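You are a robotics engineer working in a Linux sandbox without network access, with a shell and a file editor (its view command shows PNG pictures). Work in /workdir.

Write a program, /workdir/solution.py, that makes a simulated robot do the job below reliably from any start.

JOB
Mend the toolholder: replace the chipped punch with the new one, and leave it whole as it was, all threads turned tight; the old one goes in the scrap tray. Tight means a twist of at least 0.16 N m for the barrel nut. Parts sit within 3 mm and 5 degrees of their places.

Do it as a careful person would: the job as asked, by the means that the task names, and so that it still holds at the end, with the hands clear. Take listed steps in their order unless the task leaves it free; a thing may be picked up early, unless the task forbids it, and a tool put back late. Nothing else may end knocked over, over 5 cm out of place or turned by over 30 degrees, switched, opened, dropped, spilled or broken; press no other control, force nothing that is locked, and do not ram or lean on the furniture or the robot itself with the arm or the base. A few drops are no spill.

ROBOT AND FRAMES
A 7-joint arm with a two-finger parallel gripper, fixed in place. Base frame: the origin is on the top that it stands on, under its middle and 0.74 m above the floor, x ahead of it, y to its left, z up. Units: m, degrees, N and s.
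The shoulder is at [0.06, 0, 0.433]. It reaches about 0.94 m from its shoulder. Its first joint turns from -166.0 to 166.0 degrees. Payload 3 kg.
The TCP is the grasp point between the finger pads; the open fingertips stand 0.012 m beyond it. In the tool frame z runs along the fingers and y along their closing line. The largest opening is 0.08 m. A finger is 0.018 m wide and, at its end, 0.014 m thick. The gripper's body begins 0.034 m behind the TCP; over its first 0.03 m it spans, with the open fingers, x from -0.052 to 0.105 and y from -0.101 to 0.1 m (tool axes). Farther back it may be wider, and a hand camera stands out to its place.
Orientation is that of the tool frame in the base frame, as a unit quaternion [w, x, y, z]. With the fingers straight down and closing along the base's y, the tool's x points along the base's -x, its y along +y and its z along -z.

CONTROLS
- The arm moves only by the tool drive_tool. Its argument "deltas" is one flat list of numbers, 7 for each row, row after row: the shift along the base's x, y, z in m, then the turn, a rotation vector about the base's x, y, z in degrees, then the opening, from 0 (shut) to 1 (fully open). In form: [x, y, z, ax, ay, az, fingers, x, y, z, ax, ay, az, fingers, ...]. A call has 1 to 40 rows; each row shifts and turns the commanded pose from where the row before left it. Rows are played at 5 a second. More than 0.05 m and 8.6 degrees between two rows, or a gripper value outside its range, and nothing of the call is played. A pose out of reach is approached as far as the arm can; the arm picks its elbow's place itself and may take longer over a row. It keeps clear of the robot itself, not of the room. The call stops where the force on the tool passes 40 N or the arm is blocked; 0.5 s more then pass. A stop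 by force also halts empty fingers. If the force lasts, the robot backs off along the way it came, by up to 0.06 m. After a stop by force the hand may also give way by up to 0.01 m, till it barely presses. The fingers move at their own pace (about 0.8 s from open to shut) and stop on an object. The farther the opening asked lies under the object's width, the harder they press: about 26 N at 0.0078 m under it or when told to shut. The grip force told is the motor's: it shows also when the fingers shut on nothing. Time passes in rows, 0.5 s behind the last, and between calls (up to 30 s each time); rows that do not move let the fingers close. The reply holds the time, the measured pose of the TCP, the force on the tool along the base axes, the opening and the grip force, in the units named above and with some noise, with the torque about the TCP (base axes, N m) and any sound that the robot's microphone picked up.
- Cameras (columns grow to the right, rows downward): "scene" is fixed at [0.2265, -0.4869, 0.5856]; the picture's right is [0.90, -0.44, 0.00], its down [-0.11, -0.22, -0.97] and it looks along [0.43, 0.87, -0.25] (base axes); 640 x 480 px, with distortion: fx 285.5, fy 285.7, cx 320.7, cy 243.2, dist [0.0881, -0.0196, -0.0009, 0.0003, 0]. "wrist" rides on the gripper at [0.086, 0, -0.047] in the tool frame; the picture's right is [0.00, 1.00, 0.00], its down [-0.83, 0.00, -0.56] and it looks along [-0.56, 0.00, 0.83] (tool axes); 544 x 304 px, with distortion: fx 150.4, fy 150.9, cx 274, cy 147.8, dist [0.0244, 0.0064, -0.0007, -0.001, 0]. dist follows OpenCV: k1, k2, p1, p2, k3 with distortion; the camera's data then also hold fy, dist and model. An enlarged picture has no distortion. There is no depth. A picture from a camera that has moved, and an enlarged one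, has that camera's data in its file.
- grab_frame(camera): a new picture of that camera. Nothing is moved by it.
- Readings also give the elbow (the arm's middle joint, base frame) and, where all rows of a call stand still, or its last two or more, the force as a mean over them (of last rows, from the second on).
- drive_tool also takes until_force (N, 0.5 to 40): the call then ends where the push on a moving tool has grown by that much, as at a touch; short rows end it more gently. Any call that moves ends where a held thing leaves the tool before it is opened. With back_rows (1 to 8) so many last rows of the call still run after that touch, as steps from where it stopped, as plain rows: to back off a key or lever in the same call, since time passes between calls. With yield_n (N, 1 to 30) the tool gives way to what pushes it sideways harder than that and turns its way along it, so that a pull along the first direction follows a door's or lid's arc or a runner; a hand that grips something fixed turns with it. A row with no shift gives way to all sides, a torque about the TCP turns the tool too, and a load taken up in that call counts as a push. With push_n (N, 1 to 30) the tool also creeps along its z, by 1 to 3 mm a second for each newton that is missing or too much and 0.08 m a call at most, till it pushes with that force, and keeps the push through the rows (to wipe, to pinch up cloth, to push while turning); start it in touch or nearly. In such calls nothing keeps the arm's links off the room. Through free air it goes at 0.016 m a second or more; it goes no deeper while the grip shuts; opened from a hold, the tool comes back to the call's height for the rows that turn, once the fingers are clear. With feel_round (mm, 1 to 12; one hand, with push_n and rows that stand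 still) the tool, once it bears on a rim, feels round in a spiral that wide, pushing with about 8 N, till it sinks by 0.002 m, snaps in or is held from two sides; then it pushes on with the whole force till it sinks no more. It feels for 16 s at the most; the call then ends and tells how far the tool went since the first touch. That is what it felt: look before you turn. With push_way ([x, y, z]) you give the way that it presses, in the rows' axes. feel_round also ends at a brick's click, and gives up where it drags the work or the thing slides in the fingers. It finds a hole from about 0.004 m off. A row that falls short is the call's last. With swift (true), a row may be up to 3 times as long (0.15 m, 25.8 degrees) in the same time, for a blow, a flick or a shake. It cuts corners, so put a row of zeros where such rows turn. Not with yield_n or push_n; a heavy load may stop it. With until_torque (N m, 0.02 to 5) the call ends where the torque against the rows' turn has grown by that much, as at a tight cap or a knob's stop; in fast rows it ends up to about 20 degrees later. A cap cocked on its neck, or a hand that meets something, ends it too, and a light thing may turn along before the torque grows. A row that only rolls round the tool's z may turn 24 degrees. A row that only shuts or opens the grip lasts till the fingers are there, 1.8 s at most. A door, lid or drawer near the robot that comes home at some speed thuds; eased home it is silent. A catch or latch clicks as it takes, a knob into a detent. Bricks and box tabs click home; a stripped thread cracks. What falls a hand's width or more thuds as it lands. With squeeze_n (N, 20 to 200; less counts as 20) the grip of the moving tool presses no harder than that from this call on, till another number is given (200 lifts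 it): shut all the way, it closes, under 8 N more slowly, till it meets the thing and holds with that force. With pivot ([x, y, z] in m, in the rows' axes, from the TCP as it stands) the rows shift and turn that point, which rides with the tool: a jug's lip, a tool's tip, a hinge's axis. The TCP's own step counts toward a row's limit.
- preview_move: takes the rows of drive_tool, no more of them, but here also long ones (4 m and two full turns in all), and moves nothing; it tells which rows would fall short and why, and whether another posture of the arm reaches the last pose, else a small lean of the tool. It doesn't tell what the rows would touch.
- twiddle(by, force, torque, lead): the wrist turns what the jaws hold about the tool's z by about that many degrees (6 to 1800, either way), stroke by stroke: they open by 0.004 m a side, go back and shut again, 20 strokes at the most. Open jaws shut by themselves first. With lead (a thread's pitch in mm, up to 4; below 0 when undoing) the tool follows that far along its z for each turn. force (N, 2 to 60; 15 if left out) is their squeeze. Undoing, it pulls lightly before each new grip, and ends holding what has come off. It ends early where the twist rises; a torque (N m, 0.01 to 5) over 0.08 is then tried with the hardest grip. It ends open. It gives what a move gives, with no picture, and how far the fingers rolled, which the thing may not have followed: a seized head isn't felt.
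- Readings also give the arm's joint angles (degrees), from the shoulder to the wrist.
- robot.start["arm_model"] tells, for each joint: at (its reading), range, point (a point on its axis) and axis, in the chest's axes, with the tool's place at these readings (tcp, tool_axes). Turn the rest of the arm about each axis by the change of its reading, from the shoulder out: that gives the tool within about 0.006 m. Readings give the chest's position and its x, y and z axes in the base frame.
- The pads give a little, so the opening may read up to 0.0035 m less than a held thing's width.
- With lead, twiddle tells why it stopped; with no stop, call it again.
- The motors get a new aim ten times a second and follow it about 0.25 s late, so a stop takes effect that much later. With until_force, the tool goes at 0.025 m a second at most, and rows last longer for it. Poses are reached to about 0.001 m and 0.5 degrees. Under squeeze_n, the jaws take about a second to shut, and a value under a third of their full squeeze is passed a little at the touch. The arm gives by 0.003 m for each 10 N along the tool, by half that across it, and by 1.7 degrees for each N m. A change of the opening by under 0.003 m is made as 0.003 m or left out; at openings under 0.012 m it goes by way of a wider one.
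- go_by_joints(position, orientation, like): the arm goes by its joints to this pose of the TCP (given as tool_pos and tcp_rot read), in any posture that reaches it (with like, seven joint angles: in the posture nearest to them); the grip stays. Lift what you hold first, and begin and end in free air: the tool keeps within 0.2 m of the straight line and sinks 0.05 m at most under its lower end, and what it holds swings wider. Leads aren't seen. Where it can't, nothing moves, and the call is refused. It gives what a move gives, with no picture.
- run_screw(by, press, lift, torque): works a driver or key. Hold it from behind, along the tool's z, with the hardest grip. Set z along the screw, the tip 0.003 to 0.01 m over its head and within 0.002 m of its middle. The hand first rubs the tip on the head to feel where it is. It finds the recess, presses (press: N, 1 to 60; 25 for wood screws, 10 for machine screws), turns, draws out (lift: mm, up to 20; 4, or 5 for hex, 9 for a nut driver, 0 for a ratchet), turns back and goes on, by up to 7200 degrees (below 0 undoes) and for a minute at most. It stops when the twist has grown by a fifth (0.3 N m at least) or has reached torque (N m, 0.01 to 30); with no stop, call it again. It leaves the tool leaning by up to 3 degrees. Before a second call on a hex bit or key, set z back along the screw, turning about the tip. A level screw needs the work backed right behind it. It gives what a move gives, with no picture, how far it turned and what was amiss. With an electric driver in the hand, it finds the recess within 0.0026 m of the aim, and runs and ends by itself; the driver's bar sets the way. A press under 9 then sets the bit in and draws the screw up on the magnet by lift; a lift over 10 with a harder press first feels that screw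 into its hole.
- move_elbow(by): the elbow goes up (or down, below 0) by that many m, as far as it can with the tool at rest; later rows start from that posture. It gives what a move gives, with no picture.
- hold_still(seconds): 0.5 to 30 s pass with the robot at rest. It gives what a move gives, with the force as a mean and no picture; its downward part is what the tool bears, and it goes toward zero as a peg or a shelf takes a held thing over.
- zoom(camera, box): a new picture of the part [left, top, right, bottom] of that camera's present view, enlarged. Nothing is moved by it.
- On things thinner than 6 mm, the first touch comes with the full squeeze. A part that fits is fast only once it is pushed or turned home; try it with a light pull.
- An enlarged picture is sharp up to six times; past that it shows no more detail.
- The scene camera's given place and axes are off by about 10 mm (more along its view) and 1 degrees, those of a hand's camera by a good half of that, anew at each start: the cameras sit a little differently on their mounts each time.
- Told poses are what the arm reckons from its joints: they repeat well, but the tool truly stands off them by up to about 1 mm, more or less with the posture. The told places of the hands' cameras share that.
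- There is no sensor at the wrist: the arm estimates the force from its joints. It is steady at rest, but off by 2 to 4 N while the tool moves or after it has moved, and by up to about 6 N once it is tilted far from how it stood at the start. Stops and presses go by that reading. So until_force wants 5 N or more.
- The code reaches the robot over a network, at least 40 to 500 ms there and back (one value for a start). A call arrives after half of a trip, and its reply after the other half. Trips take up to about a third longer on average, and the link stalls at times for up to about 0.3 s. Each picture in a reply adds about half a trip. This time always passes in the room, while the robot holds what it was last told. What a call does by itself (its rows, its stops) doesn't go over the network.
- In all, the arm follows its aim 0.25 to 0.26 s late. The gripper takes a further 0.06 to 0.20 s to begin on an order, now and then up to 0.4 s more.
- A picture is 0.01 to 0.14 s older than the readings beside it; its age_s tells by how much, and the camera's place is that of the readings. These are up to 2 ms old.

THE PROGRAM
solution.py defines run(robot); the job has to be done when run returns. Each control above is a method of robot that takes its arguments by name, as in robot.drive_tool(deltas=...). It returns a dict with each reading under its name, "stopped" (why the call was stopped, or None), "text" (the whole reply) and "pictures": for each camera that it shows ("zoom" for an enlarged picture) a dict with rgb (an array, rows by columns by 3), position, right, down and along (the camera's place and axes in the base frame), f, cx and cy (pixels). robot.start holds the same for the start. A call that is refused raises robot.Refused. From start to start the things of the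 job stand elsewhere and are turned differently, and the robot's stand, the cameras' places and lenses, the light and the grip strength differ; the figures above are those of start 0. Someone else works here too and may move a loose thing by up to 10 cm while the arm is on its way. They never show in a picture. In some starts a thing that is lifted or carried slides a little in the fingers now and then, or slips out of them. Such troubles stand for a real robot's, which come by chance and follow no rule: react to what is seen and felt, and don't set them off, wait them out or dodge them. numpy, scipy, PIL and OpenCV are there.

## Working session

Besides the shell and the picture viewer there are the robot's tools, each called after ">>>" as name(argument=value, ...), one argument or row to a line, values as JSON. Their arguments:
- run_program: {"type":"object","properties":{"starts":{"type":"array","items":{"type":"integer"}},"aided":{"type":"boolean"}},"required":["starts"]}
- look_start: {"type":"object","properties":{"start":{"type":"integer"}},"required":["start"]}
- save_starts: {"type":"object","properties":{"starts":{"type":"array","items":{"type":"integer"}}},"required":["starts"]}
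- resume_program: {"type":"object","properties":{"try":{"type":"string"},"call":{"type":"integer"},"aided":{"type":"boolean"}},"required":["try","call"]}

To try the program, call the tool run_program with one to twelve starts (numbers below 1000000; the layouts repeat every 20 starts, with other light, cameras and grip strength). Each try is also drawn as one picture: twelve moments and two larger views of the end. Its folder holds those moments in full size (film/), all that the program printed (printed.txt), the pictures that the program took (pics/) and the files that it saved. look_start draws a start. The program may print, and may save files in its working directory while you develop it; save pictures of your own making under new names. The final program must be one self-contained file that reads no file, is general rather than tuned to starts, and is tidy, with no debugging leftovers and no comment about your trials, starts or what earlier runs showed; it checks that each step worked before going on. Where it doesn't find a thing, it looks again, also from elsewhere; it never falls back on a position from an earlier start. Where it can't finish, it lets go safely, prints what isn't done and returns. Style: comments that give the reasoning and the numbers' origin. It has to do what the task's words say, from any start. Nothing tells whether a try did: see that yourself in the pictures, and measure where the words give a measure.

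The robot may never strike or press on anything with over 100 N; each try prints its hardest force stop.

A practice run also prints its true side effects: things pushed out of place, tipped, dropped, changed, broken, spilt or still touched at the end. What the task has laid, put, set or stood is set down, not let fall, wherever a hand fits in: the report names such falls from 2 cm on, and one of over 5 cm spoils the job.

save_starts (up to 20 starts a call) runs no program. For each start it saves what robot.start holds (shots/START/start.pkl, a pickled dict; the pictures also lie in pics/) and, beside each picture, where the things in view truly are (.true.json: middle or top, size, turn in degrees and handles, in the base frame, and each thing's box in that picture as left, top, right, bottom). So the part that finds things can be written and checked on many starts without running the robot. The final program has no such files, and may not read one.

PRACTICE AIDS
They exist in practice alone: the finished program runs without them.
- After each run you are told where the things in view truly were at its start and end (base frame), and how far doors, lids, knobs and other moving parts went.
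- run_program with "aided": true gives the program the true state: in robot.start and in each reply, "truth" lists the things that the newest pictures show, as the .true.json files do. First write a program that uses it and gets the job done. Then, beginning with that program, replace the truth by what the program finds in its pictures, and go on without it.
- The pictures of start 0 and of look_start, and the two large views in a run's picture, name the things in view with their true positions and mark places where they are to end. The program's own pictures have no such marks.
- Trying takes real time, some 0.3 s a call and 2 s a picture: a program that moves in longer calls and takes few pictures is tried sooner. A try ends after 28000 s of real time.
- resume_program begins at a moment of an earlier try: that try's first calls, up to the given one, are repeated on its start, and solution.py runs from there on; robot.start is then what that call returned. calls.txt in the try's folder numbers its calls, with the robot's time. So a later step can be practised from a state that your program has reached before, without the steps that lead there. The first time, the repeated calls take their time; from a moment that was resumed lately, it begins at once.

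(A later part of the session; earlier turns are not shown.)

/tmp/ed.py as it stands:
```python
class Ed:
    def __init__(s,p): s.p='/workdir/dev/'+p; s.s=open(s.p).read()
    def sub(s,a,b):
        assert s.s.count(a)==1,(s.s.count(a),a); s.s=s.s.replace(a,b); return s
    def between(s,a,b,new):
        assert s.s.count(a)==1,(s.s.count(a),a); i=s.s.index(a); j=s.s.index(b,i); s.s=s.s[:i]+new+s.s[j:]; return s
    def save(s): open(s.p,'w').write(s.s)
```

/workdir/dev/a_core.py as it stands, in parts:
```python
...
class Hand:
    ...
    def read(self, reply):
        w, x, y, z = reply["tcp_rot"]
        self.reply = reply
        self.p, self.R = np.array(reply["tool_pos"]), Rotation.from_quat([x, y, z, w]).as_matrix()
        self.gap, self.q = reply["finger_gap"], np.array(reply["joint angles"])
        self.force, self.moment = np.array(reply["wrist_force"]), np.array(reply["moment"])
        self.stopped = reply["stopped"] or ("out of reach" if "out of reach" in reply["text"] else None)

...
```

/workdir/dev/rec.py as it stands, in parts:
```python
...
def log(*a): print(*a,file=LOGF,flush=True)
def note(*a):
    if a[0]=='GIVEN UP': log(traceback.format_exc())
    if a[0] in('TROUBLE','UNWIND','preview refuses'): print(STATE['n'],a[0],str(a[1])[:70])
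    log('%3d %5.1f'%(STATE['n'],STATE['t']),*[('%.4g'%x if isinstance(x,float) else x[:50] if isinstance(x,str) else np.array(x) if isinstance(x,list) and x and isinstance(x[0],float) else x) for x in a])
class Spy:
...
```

>>> run_program(
  starts=[100,101,102,103,104,105,106,107,108,109,110,111],
  aided=true,
)

```text
start 100: the program ran to its end; ended at 1642 s after 1199 calls; force stops 0; side effects: none; picture: runs/026_start100/film.png
truly, at the start (base frame, m): new punch middle [0.196, 0.582, 0.05], turned 56.0 degrees; stripper nose middle [0.148, 0.481, 0.088], turned 45.0 degrees; barrel nut middle [0.148, 0.481, 0.06], turned 45.0 degrees; unit scrap top [0.294, 0.514, 0.004], turned 35.0 degrees; scrap tray middle [0.294, 0.514, 0.014], turned 35.0 degrees; punch block middle [0.21, 0.602, 0.011], turned 56.0 degrees
truly, at the end (base frame, m): new punch middle [0.196, 0.582, 0.05], turned 56.0 degrees; punch collar middle [0.148, 0.481, 0.046], turned 45.0 degrees; stripper spring middle [0.148, 0.481, 0.065], turned 45.0 degrees; stripper nose middle [0.148, 0.481, 0.087], turned 45.0 degrees; barrel nut middle [-0.038, 0.201, 0.021], turned -180.0 degrees; chipped punch middle [0.148, 0.481, 0.071], turned 45.0 degrees; unit scrap top [0.294, 0.514, 0.004], turned 35.0 degrees; punch block middle [0.21, 0.602, 0.011], turned 56.0 degrees; scrap tray middle [0.294, 0.514, 0.014], turned 35.0 degrees; leaflet middle [0.035, 0.758, 0.133], turned 45.0 degrees
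 free way for the hand
981 TROUBLE the barrel nut is not to be seen
1015 TROUBLE the barrel nut is not to be seen
1050 preview refuses 2
1051 preview refuses 4
1052 preview refuses 4
1053 preview refuses 4
1054 preview refuses 4
1055 preview refuses 4
1056 preview refuses 4
1057 preview refuses 4
1058 preview refuses 4
1059 preview refuses 4
1060 preview refuses 4
1060 UNWIND [ 15.9 -33.9  58.1 133.8  30.2  68.8  -2.7]
1063 preview refuses 2
1064 preview refuses 4
1065 preview refuses 4
1066 preview refuses 4
1067 preview refuses 4
1068 preview refuses 4
1069 preview refuses 4
1070 preview refuses 4
1071 preview refuses 4
1072 preview refuses 4
1073 preview refuses 4
1073 TROUBLE no free way for the hand
1102 preview refuses 2
1103 preview refuses 4
1104 preview refuses 4
1105 preview refuses 4
1106 preview refuses 4
1107 preview refuses 4
1108 preview refuses 4
1109 preview refuses 4
1110 preview refuses 4
1111 preview refuses 4
1112 preview refuses 4
1112 UNWIND [ 86.3 -16.9  -4.8 135.6  -1.5  61.3  23. ]
1115 preview refuses 2
1116 preview refuses 4
1117 preview refuses 4
1118 preview refuses 4
1119 preview refuses 4
1120 preview refuses 4
1121 preview refuses 4
1122 preview refuses 4
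1123 preview refuses 4
1124 preview refuses 4
1125 preview refuses 4
1125 TROUBLE no free way for the hand
1145 preview refuses 2
1146 preview refuses 4
1147 preview refuses 4
1148 preview refuses 4
1149 preview refuses 4
1150 preview refuses 4
1151 preview refuses 4
1152 preview refuses 4
1153 preview refuses 4
1154 preview refuses 4
1155 preview refuses 4
1155 UNWIND [ 93.3 -40.2  13.  165.8  10.3  54.   14.6]
1173 preview refuses 2
1174 preview refuses 4
1175 preview refuses 4
1176 preview refuses 4
1177 preview refuses 4
1178 preview refuses 4
1179 preview refuses 4
1180 preview refuses 4
1181 preview refuses 4
1182 preview refuses 4
1183 preview refuses 4
1183 UNWIND [-37.2  31.5 124.7 134.5 -27.9  67.1  43.7]
1186 preview refuses 2
1187 preview refuses 4
1188 preview refuses 4
1189 preview refuses 4
1190 preview refuses 4
1191 preview refuses 4
1192 preview refuses 4
1193 preview refuses 4
1194 preview refuses 4
1195 preview refuses 4
1196 preview refuses 4
1196 TROUBLE no free way for the hand
Not done (no free way for the hand). Left to do: park the barrel nut, park the stripper nose, park the stripper spring, park the punch collar, scrap the chipped punch, fit the new punch, fit the punch collar, fit the stripper spring, fit the stripper nose, fit the barrel nut.

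start 101: the program ran to its end; ended at 567 s after 350 calls; force stops 0; side effects: none; picture: runs/026_start101/film.png
truly, at the start (base frame, m): new punch middle [0.303, 0.801, 0.05], turned 35.0 degrees; stripper nose middle [0.219, 0.622, 0.088], turned 45.0 degrees; barrel nut middle [0.219, 0.622, 0.06], turned 45.0 degrees; unit scrap top [0.382, 0.66, 0.004], turned 109.0 degrees
truly, at the end (base frame, m): new punch middle [0.219, 0.622, 0.071], turned 176.0 degrees; stripper nose middle [0.219, 0.622, 0.088], turned 102.0 degrees; barrel nut middle [0.219, 0.622, 0.06], turned 75.0 degrees; chipped punch middle [0.381, 0.659, 0.011], turned -161.0 degrees; unit scrap top [0.382, 0.66, 0.004], turned 109.0 degrees; scrap tray middle [0.382, 0.66, 0.014], turned 109.0 degrees; leaflet middle [0.111, 0.875, 0.133], turned 56.0 degrees; punch block middle [0.322, 0.814, 0.011], turned 35.0 degrees
123 TROUBLE something is in the way on the mat
162 TROUBLE a part slipped out of the fingers
239 TROUBLE the stripper nose is not where it was
277 UNWIND [ 45.7  47.4  31.8 102.7 -36.2  40.6 -57.4]
279 TROUBLE no free way for the hand
Done: punch replaced, barrel nut tightened with about 0.35 N m.

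start 102: the program ran to its end; ended at 767 s after 770 calls; force stops 0; side effects: none; picture: runs/026_start102/film.png
truly, at the start (base frame, m): new punch middle [0.294, 0.747, 0.05], turned 47.0 degrees; stripper nose middle [0.184, 0.587, 0.088], turned 45.0 degrees; barrel nut middle [0.184, 0.587, 0.06], turned 45.0 degrees; unit scrap top [0.378, 0.601, 0.004], turned 33.0 degrees
truly, at the end (base frame, m): new punch middle [0.294, 0.747, 0.05], turned 47.0 degrees; punch collar middle [0.184, 0.587, 0.046], turned 45.0 degrees; stripper spring middle [0.119, 0.256, 0.013], turned -24.0 degrees; stripper nose middle [0.105, 0.616, 0.011], turned -65.0 degrees; barrel nut middle [-0.027, 0.507, 0.029], turned -75.0 degrees; chipped punch middle [0.184, 0.587, 0.071], turned 45.0 degrees; unit scrap top [0.378, 0.601, 0.004], turned 33.0 degrees; guide bush middle [-0.103, 0.23, 0.012], turned 45.0 degrees; punch plate middle [-0.163, 0.29, 0.011], turned 45.0 degrees; screw shank middle [-0.262, 0.325, 0.024], turned 45.0 degrees; die shoe middle [-0.29, 0.113, 0.013], turned 45.0 degrees
es 4
681 preview refuses 4
681 UNWIND [  49.9    8.    75.   145.2  164.9  -32.6 -141.5]
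683 TROUBLE it found no way there; nothing moved
685 preview refuses 2
686 preview refuses 4
687 preview refuses 4
688 preview refuses 4
689 preview refuses 4
690 preview refuses 4
691 preview refuses 4
692 preview refuses 4
693 preview refuses 4
694 preview refuses 4
695 preview refuses 4
695 UNWIND [  49.     8.    76.   145.2  164.9  -32.8 -141.5]
697 TROUBLE it found no way there; nothing moved
699 preview refuses 2
700 preview refuses 4
701 preview refuses 4
702 preview refuses 4
703 preview refuses 4
704 preview refuses 4
705 preview refuses 4
706 preview refuses 4
707 preview refuses 4
708 preview refuses 4
709 preview refuses 4
709 UNWIND [  49.     8.    76.   145.2  164.9  -32.8 -141.5]
711 TROUBLE it found no way there; nothing moved
713 preview refuses 2
714 preview refuses 4
715 preview refuses 4
716 preview refuses 4
717 preview refuses 4
718 preview refuses 4
719 preview refuses 4
720 preview refuses 4
721 preview refuses 4
722 preview refuses 4
723 preview refuses 4
723 UNWIND [  49.     8.    76.   145.2  164.9  -32.8 -141.5]
725 TROUBLE it found no way there; nothing moved
727 preview refuses 2
728 preview refuses 4
729 preview refuses 4
730 preview refuses 4
731 preview refuses 4
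732 preview refuses 4
733 preview refuses 4
734 preview refuses 4
735 preview refuses 4
736 preview refuses 4
737 preview refuses 4
737 UNWIND [  49.     8.    76.   145.2  164.9  -32.8 -141.5]
739 TROUBLE it found no way there; nothing moved
741 preview refuses 2
742 preview refuses 4
743 preview refuses 4
744 preview refuses 4
745 preview refuses 4
746 preview refuses 4
747 preview refuses 4
748 preview refuses 4
749 preview refuses 4
750 preview refuses 4
751 preview refuses 4
751 UNWIND [  49.4    7.6   76.   145.4  164.7  -32.6 -141. ]
753 TROUBLE it found no way there; nothing moved
755 preview refuses 2
756 preview refuses 4
757 preview refuses 4
758 preview refuses 4
759 preview refuses 4
760 preview refuses 4
761 preview refuses 4
762 preview refuses 4
763 preview refuses 4
764 preview refuses 4
765 preview refuses 4
765 UNWIND [  47.     8.    78.2  145.5  164.5  -32.4 -141. ]
767 TROUBLE it found no way there; nothing moved
Not done (it found no way there; nothing moved). Left to do: park the stripper spring, park the punch collar, scrap the chipped punch, fit the new punch, fit the punch collar, fit the stripper spring, fit the stripper nose, fit the barrel nut.

start 103: the program ran to its end; ended at 4205 s after 2707 calls; force stops 0; side effects: none; picture: runs/026_start103/film.png
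truly, at the start (base frame, m): new punch middle [0.265, 0.743, 0.05], turned 64.0 degrees; barrel nut middle [0.184, 0.587, 0.06], turned 45.0 degrees; unit scrap top [0.401, 0.597, 0.004], turned 83.0 degrees
truly, at the end (base frame, m): new punch middle [0.265, 0.743, 0.05], turned 64.0 degrees; punch collar middle [0.365, 0.557, 0.015], turned 22.0 degrees; stripper spring middle [0.124, 0.517, 0.012], turned 164.0 degrees; stripper nose middle [0.104, 0.616, 0.011], turned -66.0 degrees; barrel nut middle [0.074, 0.377, 0.029], turned -116.0 degrees; chipped punch middle [0.184, 0.587, 0.071], turned 45.0 degrees; unit scrap top [0.421, 0.597, 0.004], turned 95.0 degrees; guide bush middle [-0.103, 0.23, 0.012], turned 45.0 degrees; punch plate middle [-0.163, 0.29, 0.011], turned 45.0 degrees; screw shank middle [-0.262, 0.325, 0.024], turned 45.0 degrees; die shoe middle [-0.29, 0.113, 0.013], turned 45.0 degrees
44.1 158.3 -66.   15.4  38.7]
1935 TROUBLE it found no way there; nothing moved
2044 TROUBLE the punch collar is not to be seen
2151 preview refuses 2
2152 preview refuses 4
2153 preview refuses 4
2154 preview refuses 4
2155 preview refuses 4
2156 preview refuses 4
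2157 preview refuses 4
2158 preview refuses 4
2159 preview refuses 4
2160 preview refuses 4
2161 preview refuses 4
2161 UNWIND [ 43.8  35.6  61.9 154.5 -78.7  31.8  44.5]
2163 TROUBLE it found no way there; nothing moved
2252 preview refuses 2
2253 preview refuses 4
2254 preview refuses 4
2255 preview refuses 4
2256 preview refuses 4
2257 preview refuses 4
2258 preview refuses 4
2259 preview refuses 4
2260 preview refuses 4
2261 preview refuses 4
2262 preview refuses 4
2262 UNWIND [ 63.9  20.2  44.  158.3 -65.4  15.6  37.7]
2264 TROUBLE it found no way there; nothing moved
2365 preview refuses 2
2366 preview refuses 4
2367 preview refuses 4
2368 preview refuses 4
2369 preview refuses 4
2370 preview refuses 4
2371 preview refuses 4
2372 preview refuses 4
2373 preview refuses 4
2374 preview refuses 4
2375 preview refuses 4
2375 UNWIND [ 42.6  35.   62.4 156.4 -80.3  31.   55.7]
2377 TROUBLE it found no way there; nothing moved
2466 preview refuses 2
2467 preview refuses 4
2468 preview refuses 4
2469 preview refuses 4
2470 preview refuses 4
2471 preview refuses 4
2472 preview refuses 4
2473 preview refuses 4
2474 preview refuses 4
2475 preview refuses 4
2476 preview refuses 4
2476 UNWIND [ 66.6  19.4  41.6 158.6 -64.4  14.4  37.1]
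2478 TROUBLE it found no way there; nothing moved
2579 preview refuses 2
2580 preview refuses 4
2581 preview refuses 4
2582 preview refuses 4
2583 preview refuses 4
2584 preview refuses 4
2585 preview refuses 4
2586 preview refuses 4
2587 preview refuses 4
2588 preview refuses 4
2589 preview refuses 4
2589 UNWIND [ 41.6  36.5  63.4 156.5 -81.9  32.6  46. ]
2591 TROUBLE it found no way there; nothing moved
2692 preview refuses 2
2693 preview refuses 4
2694 preview refuses 4
2695 preview refuses 4
2696 preview refuses 4
2697 preview refuses 4
2698 preview refuses 4
2699 preview refuses 4
2700 preview refuses 4
2701 preview refuses 4
2702 preview refuses 4
2702 UNWIND [ 42.2  35.1  62.5 156.5 -80.8  30.9  55.8]
2704 TROUBLE it found no way there; nothing moved
Not done (it found no way there; nothing moved). Left to do: park the punch collar, scrap the chipped punch, fit the new punch, fit the punch collar, fit the stripper spring, fit the stripper nose, fit the barrel nut.

start 104: the program ran to its end; ended at 1475 s after 974 calls; force stops 0; side effects: none; picture: runs/026_start104/film.png
truly, at the start (base frame, m): new punch middle [0.332, 0.66, 0.05], turned 18.0 degrees; stripper nose middle [0.184, 0.516, 0.088], turned 45.0 degrees; barrel nut middle [0.184, 0.516, 0.06], turned 45.0 degrees; chipped punch middle [0.184, 0.516, 0.071], turned 45.0 degrees; unit scrap top [0.323, 0.46, 0.004], turned -99.0 degrees; scrap tray middle [0.323, 0.46, 0.014], turned -99.0 degrees
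truly, at the end (base frame, m): new punch middle [0.184, 0.516, 0.071], turned -47.0 degrees; stripper nose middle [0.184, 0.517, 0.087], turned 45.0 degrees; barrel nut middle [0.184, 0.516, 0.06], turned -126.0 degrees; chipped punch middle [0.323, 0.454, 0.011], turned -179.0 degrees; unit scrap top [0.326, 0.459, 0.004], turned -100.0 degrees; scrap tray middle [0.326, 0.459, 0.014], turned -100.0 degrees; leaflet middle [0.063, 0.755, 0.133], turned 51.0 degrees; punch block middle [0.355, 0.667, 0.011], turned 18.0 degrees
83 TROUBLE a part slipped out of the fingers
164 TROUBLE a part slipped out of the fingers
211 TROUBLE the fingers do not get round the new punch
258 TROUBLE the fingers do not get round the new punch
305 TROUBLE the fingers do not get round the new punch
352 TROUBLE the fingers do not get round the new punch
402 TROUBLE a part slipped out of the fingers
457 TROUBLE the new punch is not to be seen
506 TROUBLE the new punch is not between the fingers
543 TROUBLE the new punch is not between the fingers
577 preview refuses 2
578 preview refuses 4
579 preview refuses 4
580 preview refuses 4
581 preview refuses 4
582 preview refuses 4
583 preview refuses 4
586 TROUBLE a part slipped out of the fingers
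638 TROUBLE the new punch is not to be seen
696 TROUBLE the new punch is not to be seen
750 preview refuses 2
751 preview refuses 4
752 preview refuses 4
753 preview refuses 4
754 preview refuses 4
765 TROUBLE a part slipped out of the fingers
831 preview refuses 2
832 preview refuses 4
833 preview refuses 4
834 preview refuses 4
835 preview refuses 4
836 preview refuses 4
837 preview refuses 4
838 preview refuses 4
839 preview refuses 4
847 TROUBLE the punch collar has to be gripped anew
860 preview refuses 2
861 preview refuses 4
862 preview refuses 4
863 preview refuses 4
864 preview refuses 4
865 preview refuses 4
866 preview refuses 4
867 preview refuses 4
868 preview refuses 4
888 preview refuses 2
889 preview refuses 4
890 preview refuses 4
891 preview refuses 4
Done: punch replaced, barrel nut tightened with about 0.42 N m.

start 105: the program ran to its end; ended at 615 s after 413 calls; force stops 0; side effects: none; picture: runs/026_start105/film.png
truly, at the start (base frame, m): new punch middle [0.364, 0.806, 0.05], turned 45.0 degrees; barrel nut middle [0.255, 0.658, 0.06], turned 45.0 degrees; unit scrap top [0.22, 0.76, 0.004], turned 28.0 degrees
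truly, at the end (base frame, m): new punch middle [0.255, 0.658, 0.071], turned 165.0 degrees; stripper nose middle [0.255, 0.658, 0.088], turned 85.0 degrees; barrel nut middle [0.255, 0.658, 0.06], turned 168.0 degrees; chipped punch middle [0.216, 0.753, 0.011], turned 120.0 degrees; unit scrap top [0.22, 0.76, 0.004], turned 28.0 degrees; scrap tray middle [0.22, 0.76, 0.014], turned 28.0 degrees; punch block middle [0.38, 0.821, 0.011], turned 45.0 degrees; leaflet middle [0.103, 0.915, 0.133], turned 48.0 degrees
102 TROUBLE a part slipped out of the fingers
132 TROUBLE a part slipped out of the fingers
176 preview refuses 2
177 preview refuses 4
181 TROUBLE a part slipped out of the fingers
243 TROUBLE a part slipped out of the fingers
264 TROUBLE a part slipped out of the fingers
Done: punch replaced, barrel nut tightened with about 0.44 N m.

start 106: the program ran to its end; ended at 576 s after 353 calls; force stops 0; side effects: none; picture: runs/026_start106/film.png
truly, at the start (base frame, m): new punch middle [0.327, 0.659, 0.05], turned 58.0 degrees; barrel nut middle [0.29, 0.552, 0.06], turned 45.0 degrees; unit scrap top [0.451, 0.483, 0.004], turned 44.0 degrees
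truly, at the end (base frame, m): new punch middle [0.29, 0.552, 0.071], turned 55.0 degrees; stripper nose middle [0.29, 0.552, 0.087], turned 44.0 degrees; barrel nut middle [0.29, 0.552, 0.06], turned 144.0 degrees; chipped punch middle [0.446, 0.473, 0.011], turned 138.0 degrees; unit scrap top [0.451, 0.483, 0.004], turned 44.0 degrees; punch block middle [0.339, 0.68, 0.011], turned 58.0 degrees; scrap tray middle [0.451, 0.483, 0.014], turned 44.0 degrees; leaflet middle [0.213, 0.819, 0.133], turned 42.0 degrees
119 TROUBLE a part slipped out of the fingers
146 TROUBLE a part slipped out of the fingers
208 TROUBLE a part slipped out of the fingers
243 TROUBLE a part slipped out of the fingers
Done: punch replaced, barrel nut tightened with about 0.34 N m.

start 107: the program ran to its end; ended at 894 s after 539 calls; force stops 0; side effects: none; picture: runs/026_start107/film.png
truly, at the start (base frame, m): new punch middle [0.303, 0.559, 0.05], turned 35.0 degrees; stripper nose middle [0.184, 0.516, 0.088], turned 45.0 degrees; barrel nut middle [0.184, 0.516, 0.06], turned 45.0 degrees; chipped punch middle [0.184, 0.516, 0.071], turned 45.0 degrees; unit scrap top [0.127, 0.616, 0.004], turned 10.0 degrees; scrap tray middle [0.127, 0.616, 0.014], turned 10.0 degrees; punch block middle [0.323, 0.573, 0.011], turned 35.0 degrees; leaflet middle [-0.02, 0.734, 0.133], turned 45.0 degrees
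truly, at the end (base frame, m): new punch middle [0.184, 0.516, 0.071], turned -115.0 degrees; stripper nose middle [0.184, 0.516, 0.087], turned 5.0 degrees; barrel nut middle [0.184, 0.516, 0.06], turned 134.0 degrees; chipped punch middle [0.131, 0.61, 0.011], turned 99.0 degrees; unit scrap top [0.127, 0.616, 0.004], turned 10.0 degrees; scrap tray middle [0.127, 0.616, 0.014], turned 10.0 degrees; punch block middle [0.323, 0.573, 0.011], turned 35.0 degrees; leaflet middle [-0.02, 0.734, 0.133], turned 45.0 degrees
86 TROUBLE a part slipped out of the fingers
134 TROUBLE a part slipped out of the fingers
182 TROUBLE a part slipped out of the fingers
208 preview refuses 2
209 preview refuses 4
210 preview refuses 4
211 preview refuses 4
212 preview refuses 4
213 preview refuses 4
214 preview refuses 4
215 preview refuses 4
216 preview refuses 4
217 preview refuses 4
218 preview refuses 4
218 UNWIND [  48.6   38.1   14.9  119.4 -163.   -32.9   51.3]
290 TROUBLE a part slipped out of the fingers
349 TROUBLE a part slipped out of the fingers
410 TROUBLE the stripper nose is not where it was
455 TROUBLE the stripper nose has to be gripped anew
462 TROUBLE something is in the way on the mat
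Done: punch replaced, barrel nut tightened with about 0.45 N m.

start 108: the program ran to its end; ended at 465 s after 296 calls; force stops 0; side effects: none; picture: runs/026_start108/film.png
truly, at the start (base frame, m): new punch middle [0.316, 0.786, 0.05], turned 44.0 degrees; stripper nose middle [0.219, 0.622, 0.088], turned 45.0 degrees; barrel nut middle [0.219, 0.622, 0.06], turned 45.0 degrees; chipped punch middle [0.219, 0.622, 0.071], turned 45.0 degrees; unit scrap top [0.396, 0.704, 0.004], turned 41.0 degrees
truly, at the end (base frame, m): new punch middle [0.219, 0.623, 0.071], turned 124.0 degrees; stripper nose middle [0.219, 0.622, 0.087], turned 45.0 degrees; barrel nut middle [0.219, 0.622, 0.06], turned 166.0 degrees; chipped punch middle [0.396, 0.705, 0.011], turned 154.0 degrees; unit scrap top [0.396, 0.704, 0.004], turned 41.0 degrees; leaflet middle [0.096, 0.839, 0.133], turned 58.0 degrees; scrap tray middle [0.396, 0.704, 0.014], turned 41.0 degrees; punch block middle [0.333, 0.803, 0.011], turned 44.0 degrees
86 TROUBLE a part slipped out of the fingers
131 TROUBLE a part slipped out of the fingers
Done: punch replaced, barrel nut tightened with about 0.33 N m.

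start 109: the program ran to its end; ended at 1044 s after 631 calls; force stops 0; side effects: none; picture: runs/026_start109/film.png
truly, at the start (base frame, m): new punch middle [0.305, 0.7, 0.05], turned 40.0 degrees; stripper nose middle [0.219, 0.622, 0.088], turned 45.0 degrees; barrel nut middle [0.219, 0.622, 0.06], turned 45.0 degrees; chipped punch middle [0.219, 0.622, 0.071], turned 45.0 degrees; unit scrap top [0.195, 0.794, 0.004], turned -135.0 degrees; guide bush middle [-0.067, 0.265, 0.012], turned 45.0 degrees; punch plate middle [-0.127, 0.325, 0.011], turned 45.0 degrees; guide bush middle [-0.113, 0.219, 0.012], turned 45.0 degrees
truly, at the end (base frame, m): new punch middle [0.219, 0.622, 0.071], turned -32.0 degrees; stripper nose middle [0.219, 0.622, 0.087], turned -135.0 degrees; barrel nut middle [0.219, 0.622, 0.06], turned -165.0 degrees; chipped punch middle [0.2, 0.818, 0.011], turned 150.0 degrees; unit scrap top [0.194, 0.822, 0.004], turned -138.0 degrees; punch block middle [0.325, 0.716, 0.011], turned 39.0 degrees; scrap tray middle [0.194, 0.822, 0.014], turned -138.0 degrees; leaflet middle [0.012, 0.855, 0.133], turned 45.0 degrees
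132 TROUBLE a part slipped out of the fingers
162 TROUBLE a part slipped out of the fingers
189 TROUBLE a part slipped out of the fingers
219 TROUBLE the fingers do not get round the new punch
240 TROUBLE the fingers do not get round the new punch
261 TROUBLE the fingers do not get round the new punch
282 TROUBLE the fingers do not get round the new punch
303 TROUBLE the fingers do not get round the new punch
324 TROUBLE the fingers do not get round the new punch
345 TROUBLE the fingers do not get round the new punch
366 TROUBLE the fingers do not get round the new punch
387 TROUBLE the fingers do not get round the new punch
408 TROUBLE the fingers do not get round the new punch
429 TROUBLE the fingers do not get round the new punch
454 preview refuses 2
455 preview refuses 4
475 TROUBLE a part slipped out of the fingers
525 TROUBLE a part slipped out of the fingers
Done: punch replaced, barrel nut tightened with about 0.53 N m.

start 110: the program ran to its end; ended at 1357 s after 705 calls; force stops 1, the hardest at 40 N; side effects: none; picture: runs/026_start110/film.png
truly, at the start (base frame, m): new punch middle [0.722, 0.333, 0.05], turned -19.0 degrees; stripper nose middle [0.545, 0.285, 0.088], turned 0.0 degrees; barrel nut middle [0.545, 0.285, 0.06], turned 0.0 degrees; chipped punch middle [0.545, 0.285, 0.071], turned 0.0 degrees; unit scrap top [0.579, 0.392, 0.004], turned 38.0 degrees
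truly, at the end (base frame, m): new punch middle [0.545, 0.285, 0.071], turned 81.0 degrees; stripper nose middle [0.546, 0.285, 0.087], turned 0.0 degrees; barrel nut middle [0.545, 0.285, 0.06], turned -174.0 degrees; chipped punch middle [0.576, 0.385, 0.011], turned 129.0 degrees; unit scrap top [0.579, 0.392, 0.004], turned 38.0 degrees; scrap tray middle [0.579, 0.392, 0.014], turned 38.0 degrees; punch block middle [0.744, 0.325, 0.011], turned -19.0 degrees; leaflet middle [0.537, 0.596, 0.133], turned 1.0 degrees
99 TROUBLE a part slipped out of the fingers
112 TROUBLE a part slipped out of the fingers
142 TROUBLE a part slipped out of the fingers
190 TROUBLE a part slipped out of the fingers
319 TROUBLE a part slipped out of the fingers
368 TROUBLE a part slipped out of the fingers
464 TROUBLE a part slipped out of the fingers
541 TROUBLE the barrel nut is not to be seen
591 preview refuses 2
592 preview refuses 4
637 TROUBLE the arm was stopped on its way (stopped in row 34: the force on the to
Done: punch replaced, barrel nut tightened with about 0.41 N m.

start 111: the program ran to its end; ended at 4276 s after 2499 calls; force stops 0; side effects: none; picture: runs/026_start111/film.png
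truly, at the start (base frame, m): new punch middle [0.259, 0.642, 0.05], turned 42.0 degrees; stripper nose middle [0.184, 0.516, 0.088], turned 45.0 degrees; barrel nut middle [0.184, 0.516, 0.06], turned 45.0 degrees; chipped punch middle [0.184, 0.516, 0.071], turned 45.0 degrees; unit scrap top [0.341, 0.504, 0.004], turned 31.0 degrees; scrap tray middle [0.341, 0.504, 0.014], turned 31.0 degrees; punch block middle [0.277, 0.658, 0.011], turned 42.0 degrees; leaflet middle [0.049, 0.676, 0.133], turned 41.0 degrees
truly, at the end (base frame, m): new punch middle [0.259, 0.642, 0.05], turned 42.0 degrees; punch collar middle [0.05, 0.412, 0.007], turned -168.0 degrees; stripper spring middle [0.174, 0.416, 0.012], turned 155.0 degrees; stripper nose middle [0.085, 0.516, 0.011], turned -45.0 degrees; barrel nut middle [0.004, 0.357, 0.029], turned -105.0 degrees; chipped punch middle [0.188, 0.52, 0.072], turned 45.0 degrees; unit scrap top [0.341, 0.504, 0.004], turned 31.0 degrees; leaflet middle [0.049, 0.676, 0.133], turned 41.0 degrees; scrap tray middle [0.341, 0.504, 0.014], turned 31.0 degrees; punch block middle [0.277, 0.658, 0.011], turned 42.0 degrees
5 preview refuses 4
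2016 preview refuses 4
2017 preview refuses 4
2018 preview refuses 4
2019 preview refuses 4
2020 preview refuses 4
2020 UNWIND [ 91.2  12.4  16.8 164.7 -42.5   4.8  20.9]
2022 TROUBLE it found no way there; nothing moved
2122 TROUBLE the punch collar is not to be seen
2222 TROUBLE the punch collar is not to be seen
2272 preview refuses 2
2273 preview refuses 4
2274 preview refuses 4
2275 preview refuses 4
2276 preview refuses 4
2277 preview refuses 4
2278 preview refuses 4
2279 preview refuses 4
2280 preview refuses 4
2281 preview refuses 4
2282 preview refuses 4
2282 UNWIND [ -68.   -33.6  146.5  129.1   40.6   28.  -117.6]
2288 preview refuses 2
2289 preview refuses 4
2290 preview refuses 4
2291 preview refuses 4
2292 preview refuses 4
2293 preview refuses 4
2294 preview refuses 4
2295 preview refuses 4
2296 preview refuses 4
2297 preview refuses 4
2298 preview refuses 4
2298 UNWIND [ 87.1  12.4  19.6 164.5 -49.1   5.7  26.1]
2300 TROUBLE it found no way there; nothing moved
2356 preview refuses 2
2357 preview refuses 4
2358 preview refuses 4
2359 preview refuses 4
2360 preview refuses 4
2361 preview refuses 4
2362 preview refuses 4
2363 preview refuses 4
2364 preview refuses 4
2365 preview refuses 4
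2366 preview refuses 4
2366 UNWIND [ -68.   -33.7  146.5  128.9   41.    27.9 -128.5]
2372 preview refuses 2
2373 preview refuses 4
2374 preview refuses 4
2375 preview refuses 4
2376 preview refuses 4
2377 preview refuses 4
2378 preview refuses 4
2379 preview refuses 4
2380 preview refuses 4
2381 preview refuses 4
2382 preview refuses 4
2382 UNWIND [ 87.   12.5  19.6 164.4 -49.2   5.5  26.3]
2384 TROUBLE it found no way there; nothing moved
2473 preview refuses 2
2474 preview refuses 4
2475 preview refuses 4
2476 preview refuses 4
2477 preview refuses 4
2478 preview refuses 4
2479 preview refuses 4
2480 preview refuses 4
2481 preview refuses 4
2482 preview refuses 4
2483 preview refuses 4
2483 UNWIND [ -65.   -37.8  141.8  125.    45.5   31.9 -120.4]
2486 preview refuses 2
2487 preview refuses 4
2488 preview refuses 4
2489 preview refuses 4
2490 preview refuses 4
2491 preview refuses 4
2492 preview refuses 4
2493 preview refuses 4
2494 preview refuses 4
2495 preview refuses 4
2496 preview refuses 4
2496 TROUBLE no free way for the hand
Not done (no free way for the hand). Left to do: park the punch collar, scrap the chipped punch, fit the new punch, fit the punch collar, fit the stripper spring, fit the stripper nose, fit the barrel nut.
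```

```bash
cd /workdir; python3 - <<'E'
exec(open('/tmp/ed.py').read())
Ed('rec.py').sub("""    if a[0] in('TROUBLE','UNWIND','preview refuses'): print(STATE['n'],a[0],str(a[1])[:70])\n""","""    if a[0] in('TROUBLE','UNWIND'):
        STATE['p']=STATE.get('p',0)+1
        if STATE['p']<9: print(STATE['n'],a[0][0],str(a[1])[:60] if a[0][0]=='T' else '',end='; ')\n""").save()
E
cat > /tmp/lg.sh <<'E'
# lg.sh run lo hi
awk -v lo=$2 -v hi=$3 '{ if ($1 ~ /^[0-9]+$/) n=$1; if (n>=lo && n<=hi) print }' /workdir/runs/$1/log.txt | grep -v "preview refuses" | cut -c1-${4:-190}
E
sh /tmp/lg.sh 026_start100 60 260; grep -h twist runs/026*/log.txt
```

```text
 60  93.6 unscrew 1080 -0.07 [-1.3 -1.5  4.4] None
 64 100.8 unscrew 1260 0.06 [0.1 0.  0.2] None
          truth barrel nut [0.149, 0.481, 0.154] tilt 1 yaw -134.0
 67 105.3 held barrel nut foot [-0.5374 -0.0305 49.6026] lean 0.03545 change [-0.5374 -0.0305  0.1028  0.0354] like 0.81 gap 0.0418
 67 105.3 plan barrel nut (0.030195520758318793, 240.0, 0.03544638545007418)
      STOP 70 FORCED: the held thing left the tool 0.0 [-0.0248, 0.482, 0.1746]
 70 109.3 TROUBLE a part slipped out of the fingers
 80 119.9 searching barrel nut [-0.025033080538731375, 0.48139653025177687, 0.124 0.11
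 80 119.9 fallen barrel nut [-0.0058  0.3835 -0.0018] [-0.0189 -0.0305  0.9994] 0.5825
 80 119.9 fallen barrel nut [-0.0051  0.3844  0.0565] [ 0.0125  0.0293 -0.9995] 0.5381
 80 119.9 fallen barrel nut [0.0019 0.394  0.0011] [-0.1593 -0.2195  0.9625] 0.4837
 80 119.9 fallen barrel nut [0.0078 0.3824 0.0003] [-0.279  -0.0127  0.9602] 0.4072
 80 119.9 fallen barrel nut [-0.002   0.3743  0.0007] [-0.0894  0.1423  0.9858] 0.3582
 80 119.9 fallen barrel nut [-0.008   0.3943  0.001 ] [ 0.0788 -0.2205  0.9722] 0.3548
 80 119.9 fallen barrel nut [-0.0135  0.372   0.0029] [0.1255 0.1843 0.9748] 0.3268
 80 119.9 fallen barrel nut [-0.0005  0.385   0.0061] [0.0316 0.0129 0.9994] 0.2856
 80 119.9 fallen barrel nut [-0.0221  0.377  -0.0018] [0.2902 0.0402 0.9561] 0.2453
 80 119.9 fallen barrel nut [-0.0197  0.3543  0.0064] [0.2756 0.5536 0.7859] 0.2392
 80 119.9 fallen barrel nut [-0.018   0.3601  0.0133] [0.2952 0.5441 0.7854] 0.2176
 80 119.9 fallen barrel nut [0.013  0.4137 0.0302] [-0.4914 -0.8707 -0.0203] 0.2117
 80 119.9 fallen barrel nut [0.0178 0.397  0.011 ] [-0.5505 -0.3201  0.7711] 0.1979
 80 119.9 fallen barrel nut [0.0061 0.4046 0.0094] [-0.3273 -0.5551  0.7647] 0.1942
 80 119.9 fallen barrel nut [0.0098 0.4115 0.0457] [-0.4523 -0.799  -0.3963] 0.189
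 80 119.9 fallen barrel nut [0.007  0.4154 0.0242] [-0.3691 -0.9292  0.0163] 0.1879
 80 119.9 fallen barrel nut [0.0161 0.4069 0.0205] [-0.6591 -0.7513 -0.0337] 0.1697
          truth barrel nut [-0.007, 0.382, 0.029] tilt 180 yaw 132.0
          truth barrel nut [-0.007, 0.382, 0.029] tilt 180 yaw 132.0
 86 129.7 examined barrel nut [-0.006   0.3821  0.0568] [-0.0054  0.0011 -1.    ] 0.7319
          truth stripper nose [0.148, 0.481, 0.087] tilt 0 yaw 45.0
 89 132.7 fitted stripper nose [-0.099  -1.0484 -0.5161] like 0.75
 89 132.7 plan grip barrel nut (0.02702378367774239, 160.0, 48) 0.058 0.007
          truth barrel nut [-0.007, 0.382, 0.029] tilt 180 yaw 132.0
 92 137.0 sight barrel nut [-0.0057  0.382   0.0566] moved [ 0.2925 -0.1015 -0.5012] like 0.71
 95 141.6 gripped barrel nut 0.0419 27.8 [ 0.0864 -0.2397  0.0886]
          truth barrel nut [-0.007, 0.382, 0.058] tilt 180 yaw 132.0
 97 143.4 held barrel nut foot [ 3.5008 -0.1859 -4.1519] lean -131.6 change [-1.5522  0.0103  0.5653  0.0399] like 0.87 gap 0.0419
 97 143.4 plan barrel nut (0.05412126470872388, 130.0, -22.0)
          truth barrel nut [-0.061, 0.479, 0.061] tilt 110 yaw 72.0
100 149.6 held barrel nut foot [ 3.4723 -0.2453 -4.2335] lean -132.2 change [-0.0286 -0.0594 -0.0816 -0.5522] like 0.94 gap 0.0419
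103 155.7 touch barrel nut [ 0.0099  0.1041 -1.0622] stopped in row 9: the force on the tool changed by [-0.4 -1.1 -2.7]
          truth barrel nut [-0.06, 0.478, 0.021] tilt 90 yaw 41.0
106 158.7 sight barrel nut [-0.0411  0.4581  0.0206] moved [ 1.3629 -1.2834 -0.3612] like 0.72
106 158.7 plan grip barrel nut (0.012010880495704566, 289.79988044798154, -12) 0.058 0.05
106 158.7 UNWIND [  42.1   52.3   41.7  130.4 -116.8   13.2   53.9]
108 165.6 TROUBLE no free way for the hand
118 176.1 searching barrel nut [-0.041064076970215836, 0.45813504557636975, 0.021 0.11
118 176.1 fallen barrel nut [-0.0408  0.4581  0.019 ] [-0.6575  0.7533  0.0165] 0.5103
118 176.1 fallen barrel nut [-0.078   0.5009  0.0199] [ 0.6527 -0.7572 -0.0253] 0.4238
118 176.1 fallen barrel nut [-0.0375  0.4599  0.0362] [-0.6723  0.6596 -0.336 ] 0.3047
118 176.1 fallen barrel nut [-0.0686  0.5065  0.0162] [ 0.52   -0.8537  0.0288] 0.3002
118 176.1 fallen barrel nut [-0.0739  0.498   0.0347] [ 0.6576 -0.6577 -0.3674] 0.2429
118 176.1 fallen barrel nut [-0.0634  0.5085  0.0381] [ 0.4528 -0.8184 -0.3539] 0.2094
118 176.1 fallen barrel nut [-0.0313  0.4676  0.037 ] [-0.7981  0.4954 -0.343 ] 0.2032
118 176.1 fallen barrel nut [-0.0256  0.4682  0.0224] [-0.8811  0.4728  0.0116] 0.1964
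118 176.1 fallen barrel nut [-0.0593  0.502   0.0426] [ 0.5267 -0.7803 -0.3373] 0.1897
118 176.1 fallen barrel nut [-0.0432  0.4809  0.0559] [-0.0488  0.0116 -0.9987] 0.1789
          truth barrel nut [-0.06, 0.478, 0.021] tilt 90 yaw 41.0
          truth barrel nut [-0.06, 0.478, 0.021] tilt 90 yaw 41.0
124 186.9 examined barrel nut [-0.0402  0.4575  0.021 ] [-0.6637  0.748   0.0001] 0.694
          truth stripper nose [0.148, 0.481, 0.087] tilt 0 yaw 45.0
127 189.9 fitted stripper nose [-0.0979 -0.6207 -0.5785] like 0.75
127 189.9 plan grip barrel nut (0.017111322972654778, 121.58153972453759, 0) 0.058 0.05
          truth barrel nut [-0.06, 0.478, 0.021] tilt 90 yaw 41.0
130 195.0 sight barrel nut [-0.0404  0.458   0.0206] moved [-0.1825  0.5007 -0.4153] like 0.70
133 199.7 gripped barrel nut 0.0418 27.4 [0.5055 0.0273 0.1934]
          truth barrel nut [-0.061, 0.474, 0.051] tilt 90 yaw 32.0
135 201.3 held barrel nut foot [52.384  -0.3331  0.0632] lean -90.49 change [ 2.6255 -0.7781 -0.1367 -0.4951] like 0.81 gap 0.0418
135 201.3 plan barrel nut (0.029108053462394985, 110.0, -22.0)
          truth barrel nut [-0.061, 0.48, 0.061] tilt 68 yaw -17.0
138 206.1 held barrel nut foot [52.2898 -0.2509  0.1895] lean -90.51 change [-0.0941  0.0822  0.1263 -0.0187] like 0.79 gap 0.0418
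141 212.2 touch barrel nut [-0.7073 -0.3988 -0.7167] stopped in row 9: the force on the tool changed by [ 0.  -3.2 -1. ]
          truth barrel nut [-0.064, 0.48, 0.021] tilt 90 yaw 20.0
144 214.8 sight barrel nut [-0.0532  0.4549  0.0207] moved [-2.2755  0.3629 -0.2847] like 0.70
144 214.8 plan grip barrel nut (0.010704069870929846, 129.99245493256674, 0) 0.058 0.05
          truth barrel nut [-0.064, 0.48, 0.021] tilt 90 yaw 20.0
147 217.9 sight barrel nut [-0.0533  0.4545  0.0205] moved [-0.0807 -0.4217 -0.4884] like 0.70
150 222.6 gripped barrel nut 0.0419 28 [-0.123 -0.06   0.2  ]
          truth barrel nut [-0.053, 0.479, 0.049] tilt 84 yaw 27.0
152 224.2 held barrel nut foot [53.8473  0.0545  1.6387] lean -89.99 change [3.8153 0.1883 1.4391 0.0064] like 0.45 gap 0.0418
152 224.2 plan barrel nut (0.02877331400202921, 110.0, -22.0)
          truth barrel nut [-0.061, 0.478, 0.061] tilt 62 yaw -25.0
155 229.1 held barrel nut foot [53.8056 -0.0512  1.8002] lean -89.99 change [-0.0417 -0.1057  0.1616 -0.0014] like 0.39 gap 0.0418
158 235.4 touch barrel nut [-0.7875  0.0881 -4.3962] None [-1.8 -0.9  1.8]
          truth barrel nut [-0.061, 0.477, 0.021] tilt 90 yaw 19.0
161 238.0 sight barrel nut [-0.0508  0.452   0.0208] moved [ 0.2148 -2.4951 -0.1848] like 0.72
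161 238.0 plan grip barrel nut (0.013042259856892462, 129.73191985053535, 0) 0.058 0.05
          truth barrel nut [-0.061, 0.477, 0.021] tilt 90 yaw 19.0
164 241.0 sight barrel nut [-0.0507  0.4516  0.0205] moved [ 0.1563 -0.3928 -0.5108] like 0.70
167 245.9 gripped barrel nut 0.0423 27.6 [ 0.0577  0.6357 -0.1   ]
          truth barrel nut [-0.051, 0.476, 0.046] tilt 77 yaw 15.0
169 247.4 held barrel nut foot [49.9239  0.1061  0.763 ] lean -90.17 change [-0.5286 -0.3442  0.8625 -0.1727] like 0.22 gap 0.0418
169 247.4 plan barrel nut (0.02985059405544818, 110.0, -22.0)
          truth barrel nut [-0.06, 0.478, 0.054] tilt 54 yaw -30.0
172 252.3 held barrel nut foot [49.818 -0.093  0.422] lean -90.15 change [-0.6345 -0.5434  0.5216 -0.146 ] like 0.12 gap 0.0418
175 258.7 touch barrel nut [ 0.1211 -0.1301 -4.6784] None [-0.5 -1.9  1. ]
          truth barrel nut [-0.058, 0.474, 0.021] tilt 90 yaw 20.0
178 261.2 sight barrel nut [-0.0478  0.4491  0.0209] moved [ 3.0169 -5.501  -0.1243] like 0.73
178 261.2 plan grip barrel nut (0.015858798542632866, 130.16113820225212, 0) 0.058 0.05
          truth barrel nut [-0.058, 0.474, 0.021] tilt 90 yaw 20.0
181 264.3 sight barrel nut [-0.0477  0.4488  0.0207] moved [ 0.1119 -0.3001 -0.3312] like 0.71
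184 269.0 gripped barrel nut 0.0423 27.7 [0.4514 0.3039 0.3   ]
          truth barrel nut [-0.047, 0.473, 0.043] tilt 72 yaw 8.0
186 270.6 held barrel nut foot [49.5868  0.3052  0.0934] lean -90.48 change [-0.3546 -0.2381 -0.2024 -0.4818] like 0.20 gap 0.0418
186 270.6 plan barrel nut (0.03046001783734642, 110.00000000000001, -22.0)
          truth barrel nut [-0.059, 0.477, 0.052] tilt 50 yaw -33.0
189 275.4 held barrel nut foot [49.8154 -0.1045 -0.018 ] lean -90.45 change [-0.126  -0.6478 -0.3139 -0.4495] like 0.09 gap 0.0418
191 279.1 touch barrel nut [ 0.321   0.6226 13.4464] stopped in row 9: the force on the tool changed by [-2.1 -2.3 -2.2]
192 279.9 TROUBLE something is in the way on the mat
192 279.9 parking barrel nut [-0.0207  0.3113  0.    ] (0.0319956334266284, 240.00000000000003, 0)
192 279.9 plan barrel nut (0.024880197865405424, 260.0, -22.0)
          truth barrel nut [-0.021, 0.316, 0.056] tilt 58 yaw 122.0
195 287.6 held barrel nut foot [49.5124  0.111   0.9257] lean -90.03 change [-0.429  -0.4323  0.6298 -0.0301] like 0.11 gap 0.0418
198 294.3 touch barrel nut [-0.4621 -0.1399 -4.3536] None [ 0.1 -1.5  0.3]
          truth barrel nut [-0.022, 0.319, 0.021] tilt 90 yaw 170.0
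201 297.0 sight barrel nut [-0.0158  0.3463  0.0206] moved [-0.1051  6.9151 -0.3927] like 0.77
          truth stripper nose [0.148, 0.481, 0.087] tilt 0 yaw 45.0
204 300.5 fitted stripper nose [ 0.0315 -0.8304 -0.6546] like 0.68
204 300.5 plan grip barrel nut (0.01957271376842399, 249.95156314230684, 0) 0.058 0.05
          truth barrel nut [-0.022, 0.319, 0.021] tilt 90 yaw 170.0
207 304.1 sight barrel nut [-0.0159  0.3468  0.0205] moved [-0.0781  0.4885 -0.4916] like 0.73
210 308.9 gripped barrel nut 0.0418 28.4 [ 0.1045 -0.048   0.3   ]
          truth barrel nut [-0.016, 0.322, 0.051] tilt 90 yaw 159.0
212 310.5 held barrel nut foot [53.7561  0.727   0.8789] lean -90.19 change [ 3.7461  0.8434  0.5796 -0.1921] like 0.66 gap 0.0418
212 310.5 plan barrel nut (0.021904867154939837, 260.0, -22.0)
          truth barrel nut [-0.022, 0.312, 0.062] tilt 68 yaw 131.0
215 316.4 held barrel nut foot [53.6653  0.686   0.9164] lean -90.34 change [-0.0908 -0.041   0.0375 -0.1441] like 0.75 gap 0.0418
218 322.9 touch barrel nut [ 0.2223 -0.2805 -3.9744] None [ 0.8 -2.   0.9]
          truth barrel nut [-0.021, 0.313, 0.021] tilt 90 yaw 170.0
221 325.4 sight barrel nut [-0.0158  0.3409  0.0207] moved [-0.0753  1.4817 -0.2765] like 0.77
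221 325.4 plan grip barrel nut (0.014143490674454121, 249.9765652184357, 0) 0.058 0.05
          truth barrel nut [-0.021, 0.313, 0.021] tilt 90 yaw 170.0
224 328.6 sight barrel nut [-0.016   0.3419  0.0207] moved [-0.2326  1.0204 -0.3279] like 0.71
227 333.4 gripped barrel nut 0.0418 27.9 [ 0.42   -0.0448 -0.1   ]
          truth barrel nut [-0.017, 0.315, 0.05] tilt 88 yaw 156.0
229 334.9 held barrel nut foot [51.7026 -0.6452  2.2488] lean -89.62 change [ 1.8035 -0.2351  2.3489  0.3815] like 0.68 gap 0.0418
229 334.9 plan barrel nut (0.02459749606885826, 260.0, -22.0)
      STOP 232 FORCED: the held thing left the tool 0.0 [-0.0235, 0.2911, 0.1045]
232 340.4 TROUBLE a part slipped out of the fingers
242 353.8 searching barrel nut [-0.015929117631878723, 0.3375410074175698, 0.0829 0.11
242 353.8 fallen barrel nut [-0.028   0.1768  0.0219] [-0.1427  0.9894  0.025 ] 0.3408
242 353.8 fallen barrel nut [-0.0365  0.1769  0.0247] [-0.0038  1.     -0.003 ] 0.3321
242 353.8 fallen barrel nut [-0.1672  0.2338  0.0369] [ 0.658  -0.6587 -0.365 ] 0.268
242 353.8 fallen barrel nut [-0.036   0.2331  0.0219] [ 0.1514 -0.9882 -0.0233] 0.2668
242 353.8 fallen barrel nut [-0.1701  0.2326  0.0223] [ 0.7753 -0.6306  0.0341] 0.264
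242 353.8 fallen barrel nut [-0.1707  0.1961  0.0504] [ 0.7713  0.6322 -0.0738] 0.2631
242 353.8 fallen barrel nut [-0.1716  0.202   0.0699] [ 0.7776  0.4924 -0.3911] 0.2211
242 353.8 fallen barrel nut [-0.1169  0.2046  0.0184] [-0.8913  0.4525 -0.0297] 0.2146
242 353.8 fallen barrel nut [-0.1603  0.1892  0.052 ] [ 0.6463  0.7627 -0.0235] 0.1987
242 353.8 fallen barrel nut [-0.1657  0.2046  0.0409] [ 0.5918  0.6449 -0.4836] 0.196
242 353.8 fallen barrel nut [-0.1614  0.192   0.0371] [ 0.4497  0.8133 -0.3691] 0.1723
242 353.8 fallen barrel nut [-0.1641  0.1879  0.0231] [ 0.5339  0.8453 -0.0188] 0.1641
242 353.8 examined barrel nut [-0.028   0.1768  0.0219] [-0.1427  0.9894  0.025 ] 0
242 353.8 examined barrel nut [-0.0365  0.1769  0.0247] [-0.0038  1.     -0.003 ] 0
253 353.8 UNWIND [ 91.9 -25.3  16.8 171.4  12.8  33.9  13.7]
342 559.3 twist 0.04 -0.31 0.35
966 1466.4 twist 0.56 0.14 0.42
405 607.5 twist 0.26 -0.18 0.44
345 567.2 twist 0.27 -0.07 0.34
531 884.7 twist 0.56 0.11 0.45
288 457.4 twist 0.4 0.07 0.33
623 1035.1 twist 0.55 0.02 0.53
697 1347.5 twist 0.48 0.07 0.41
```

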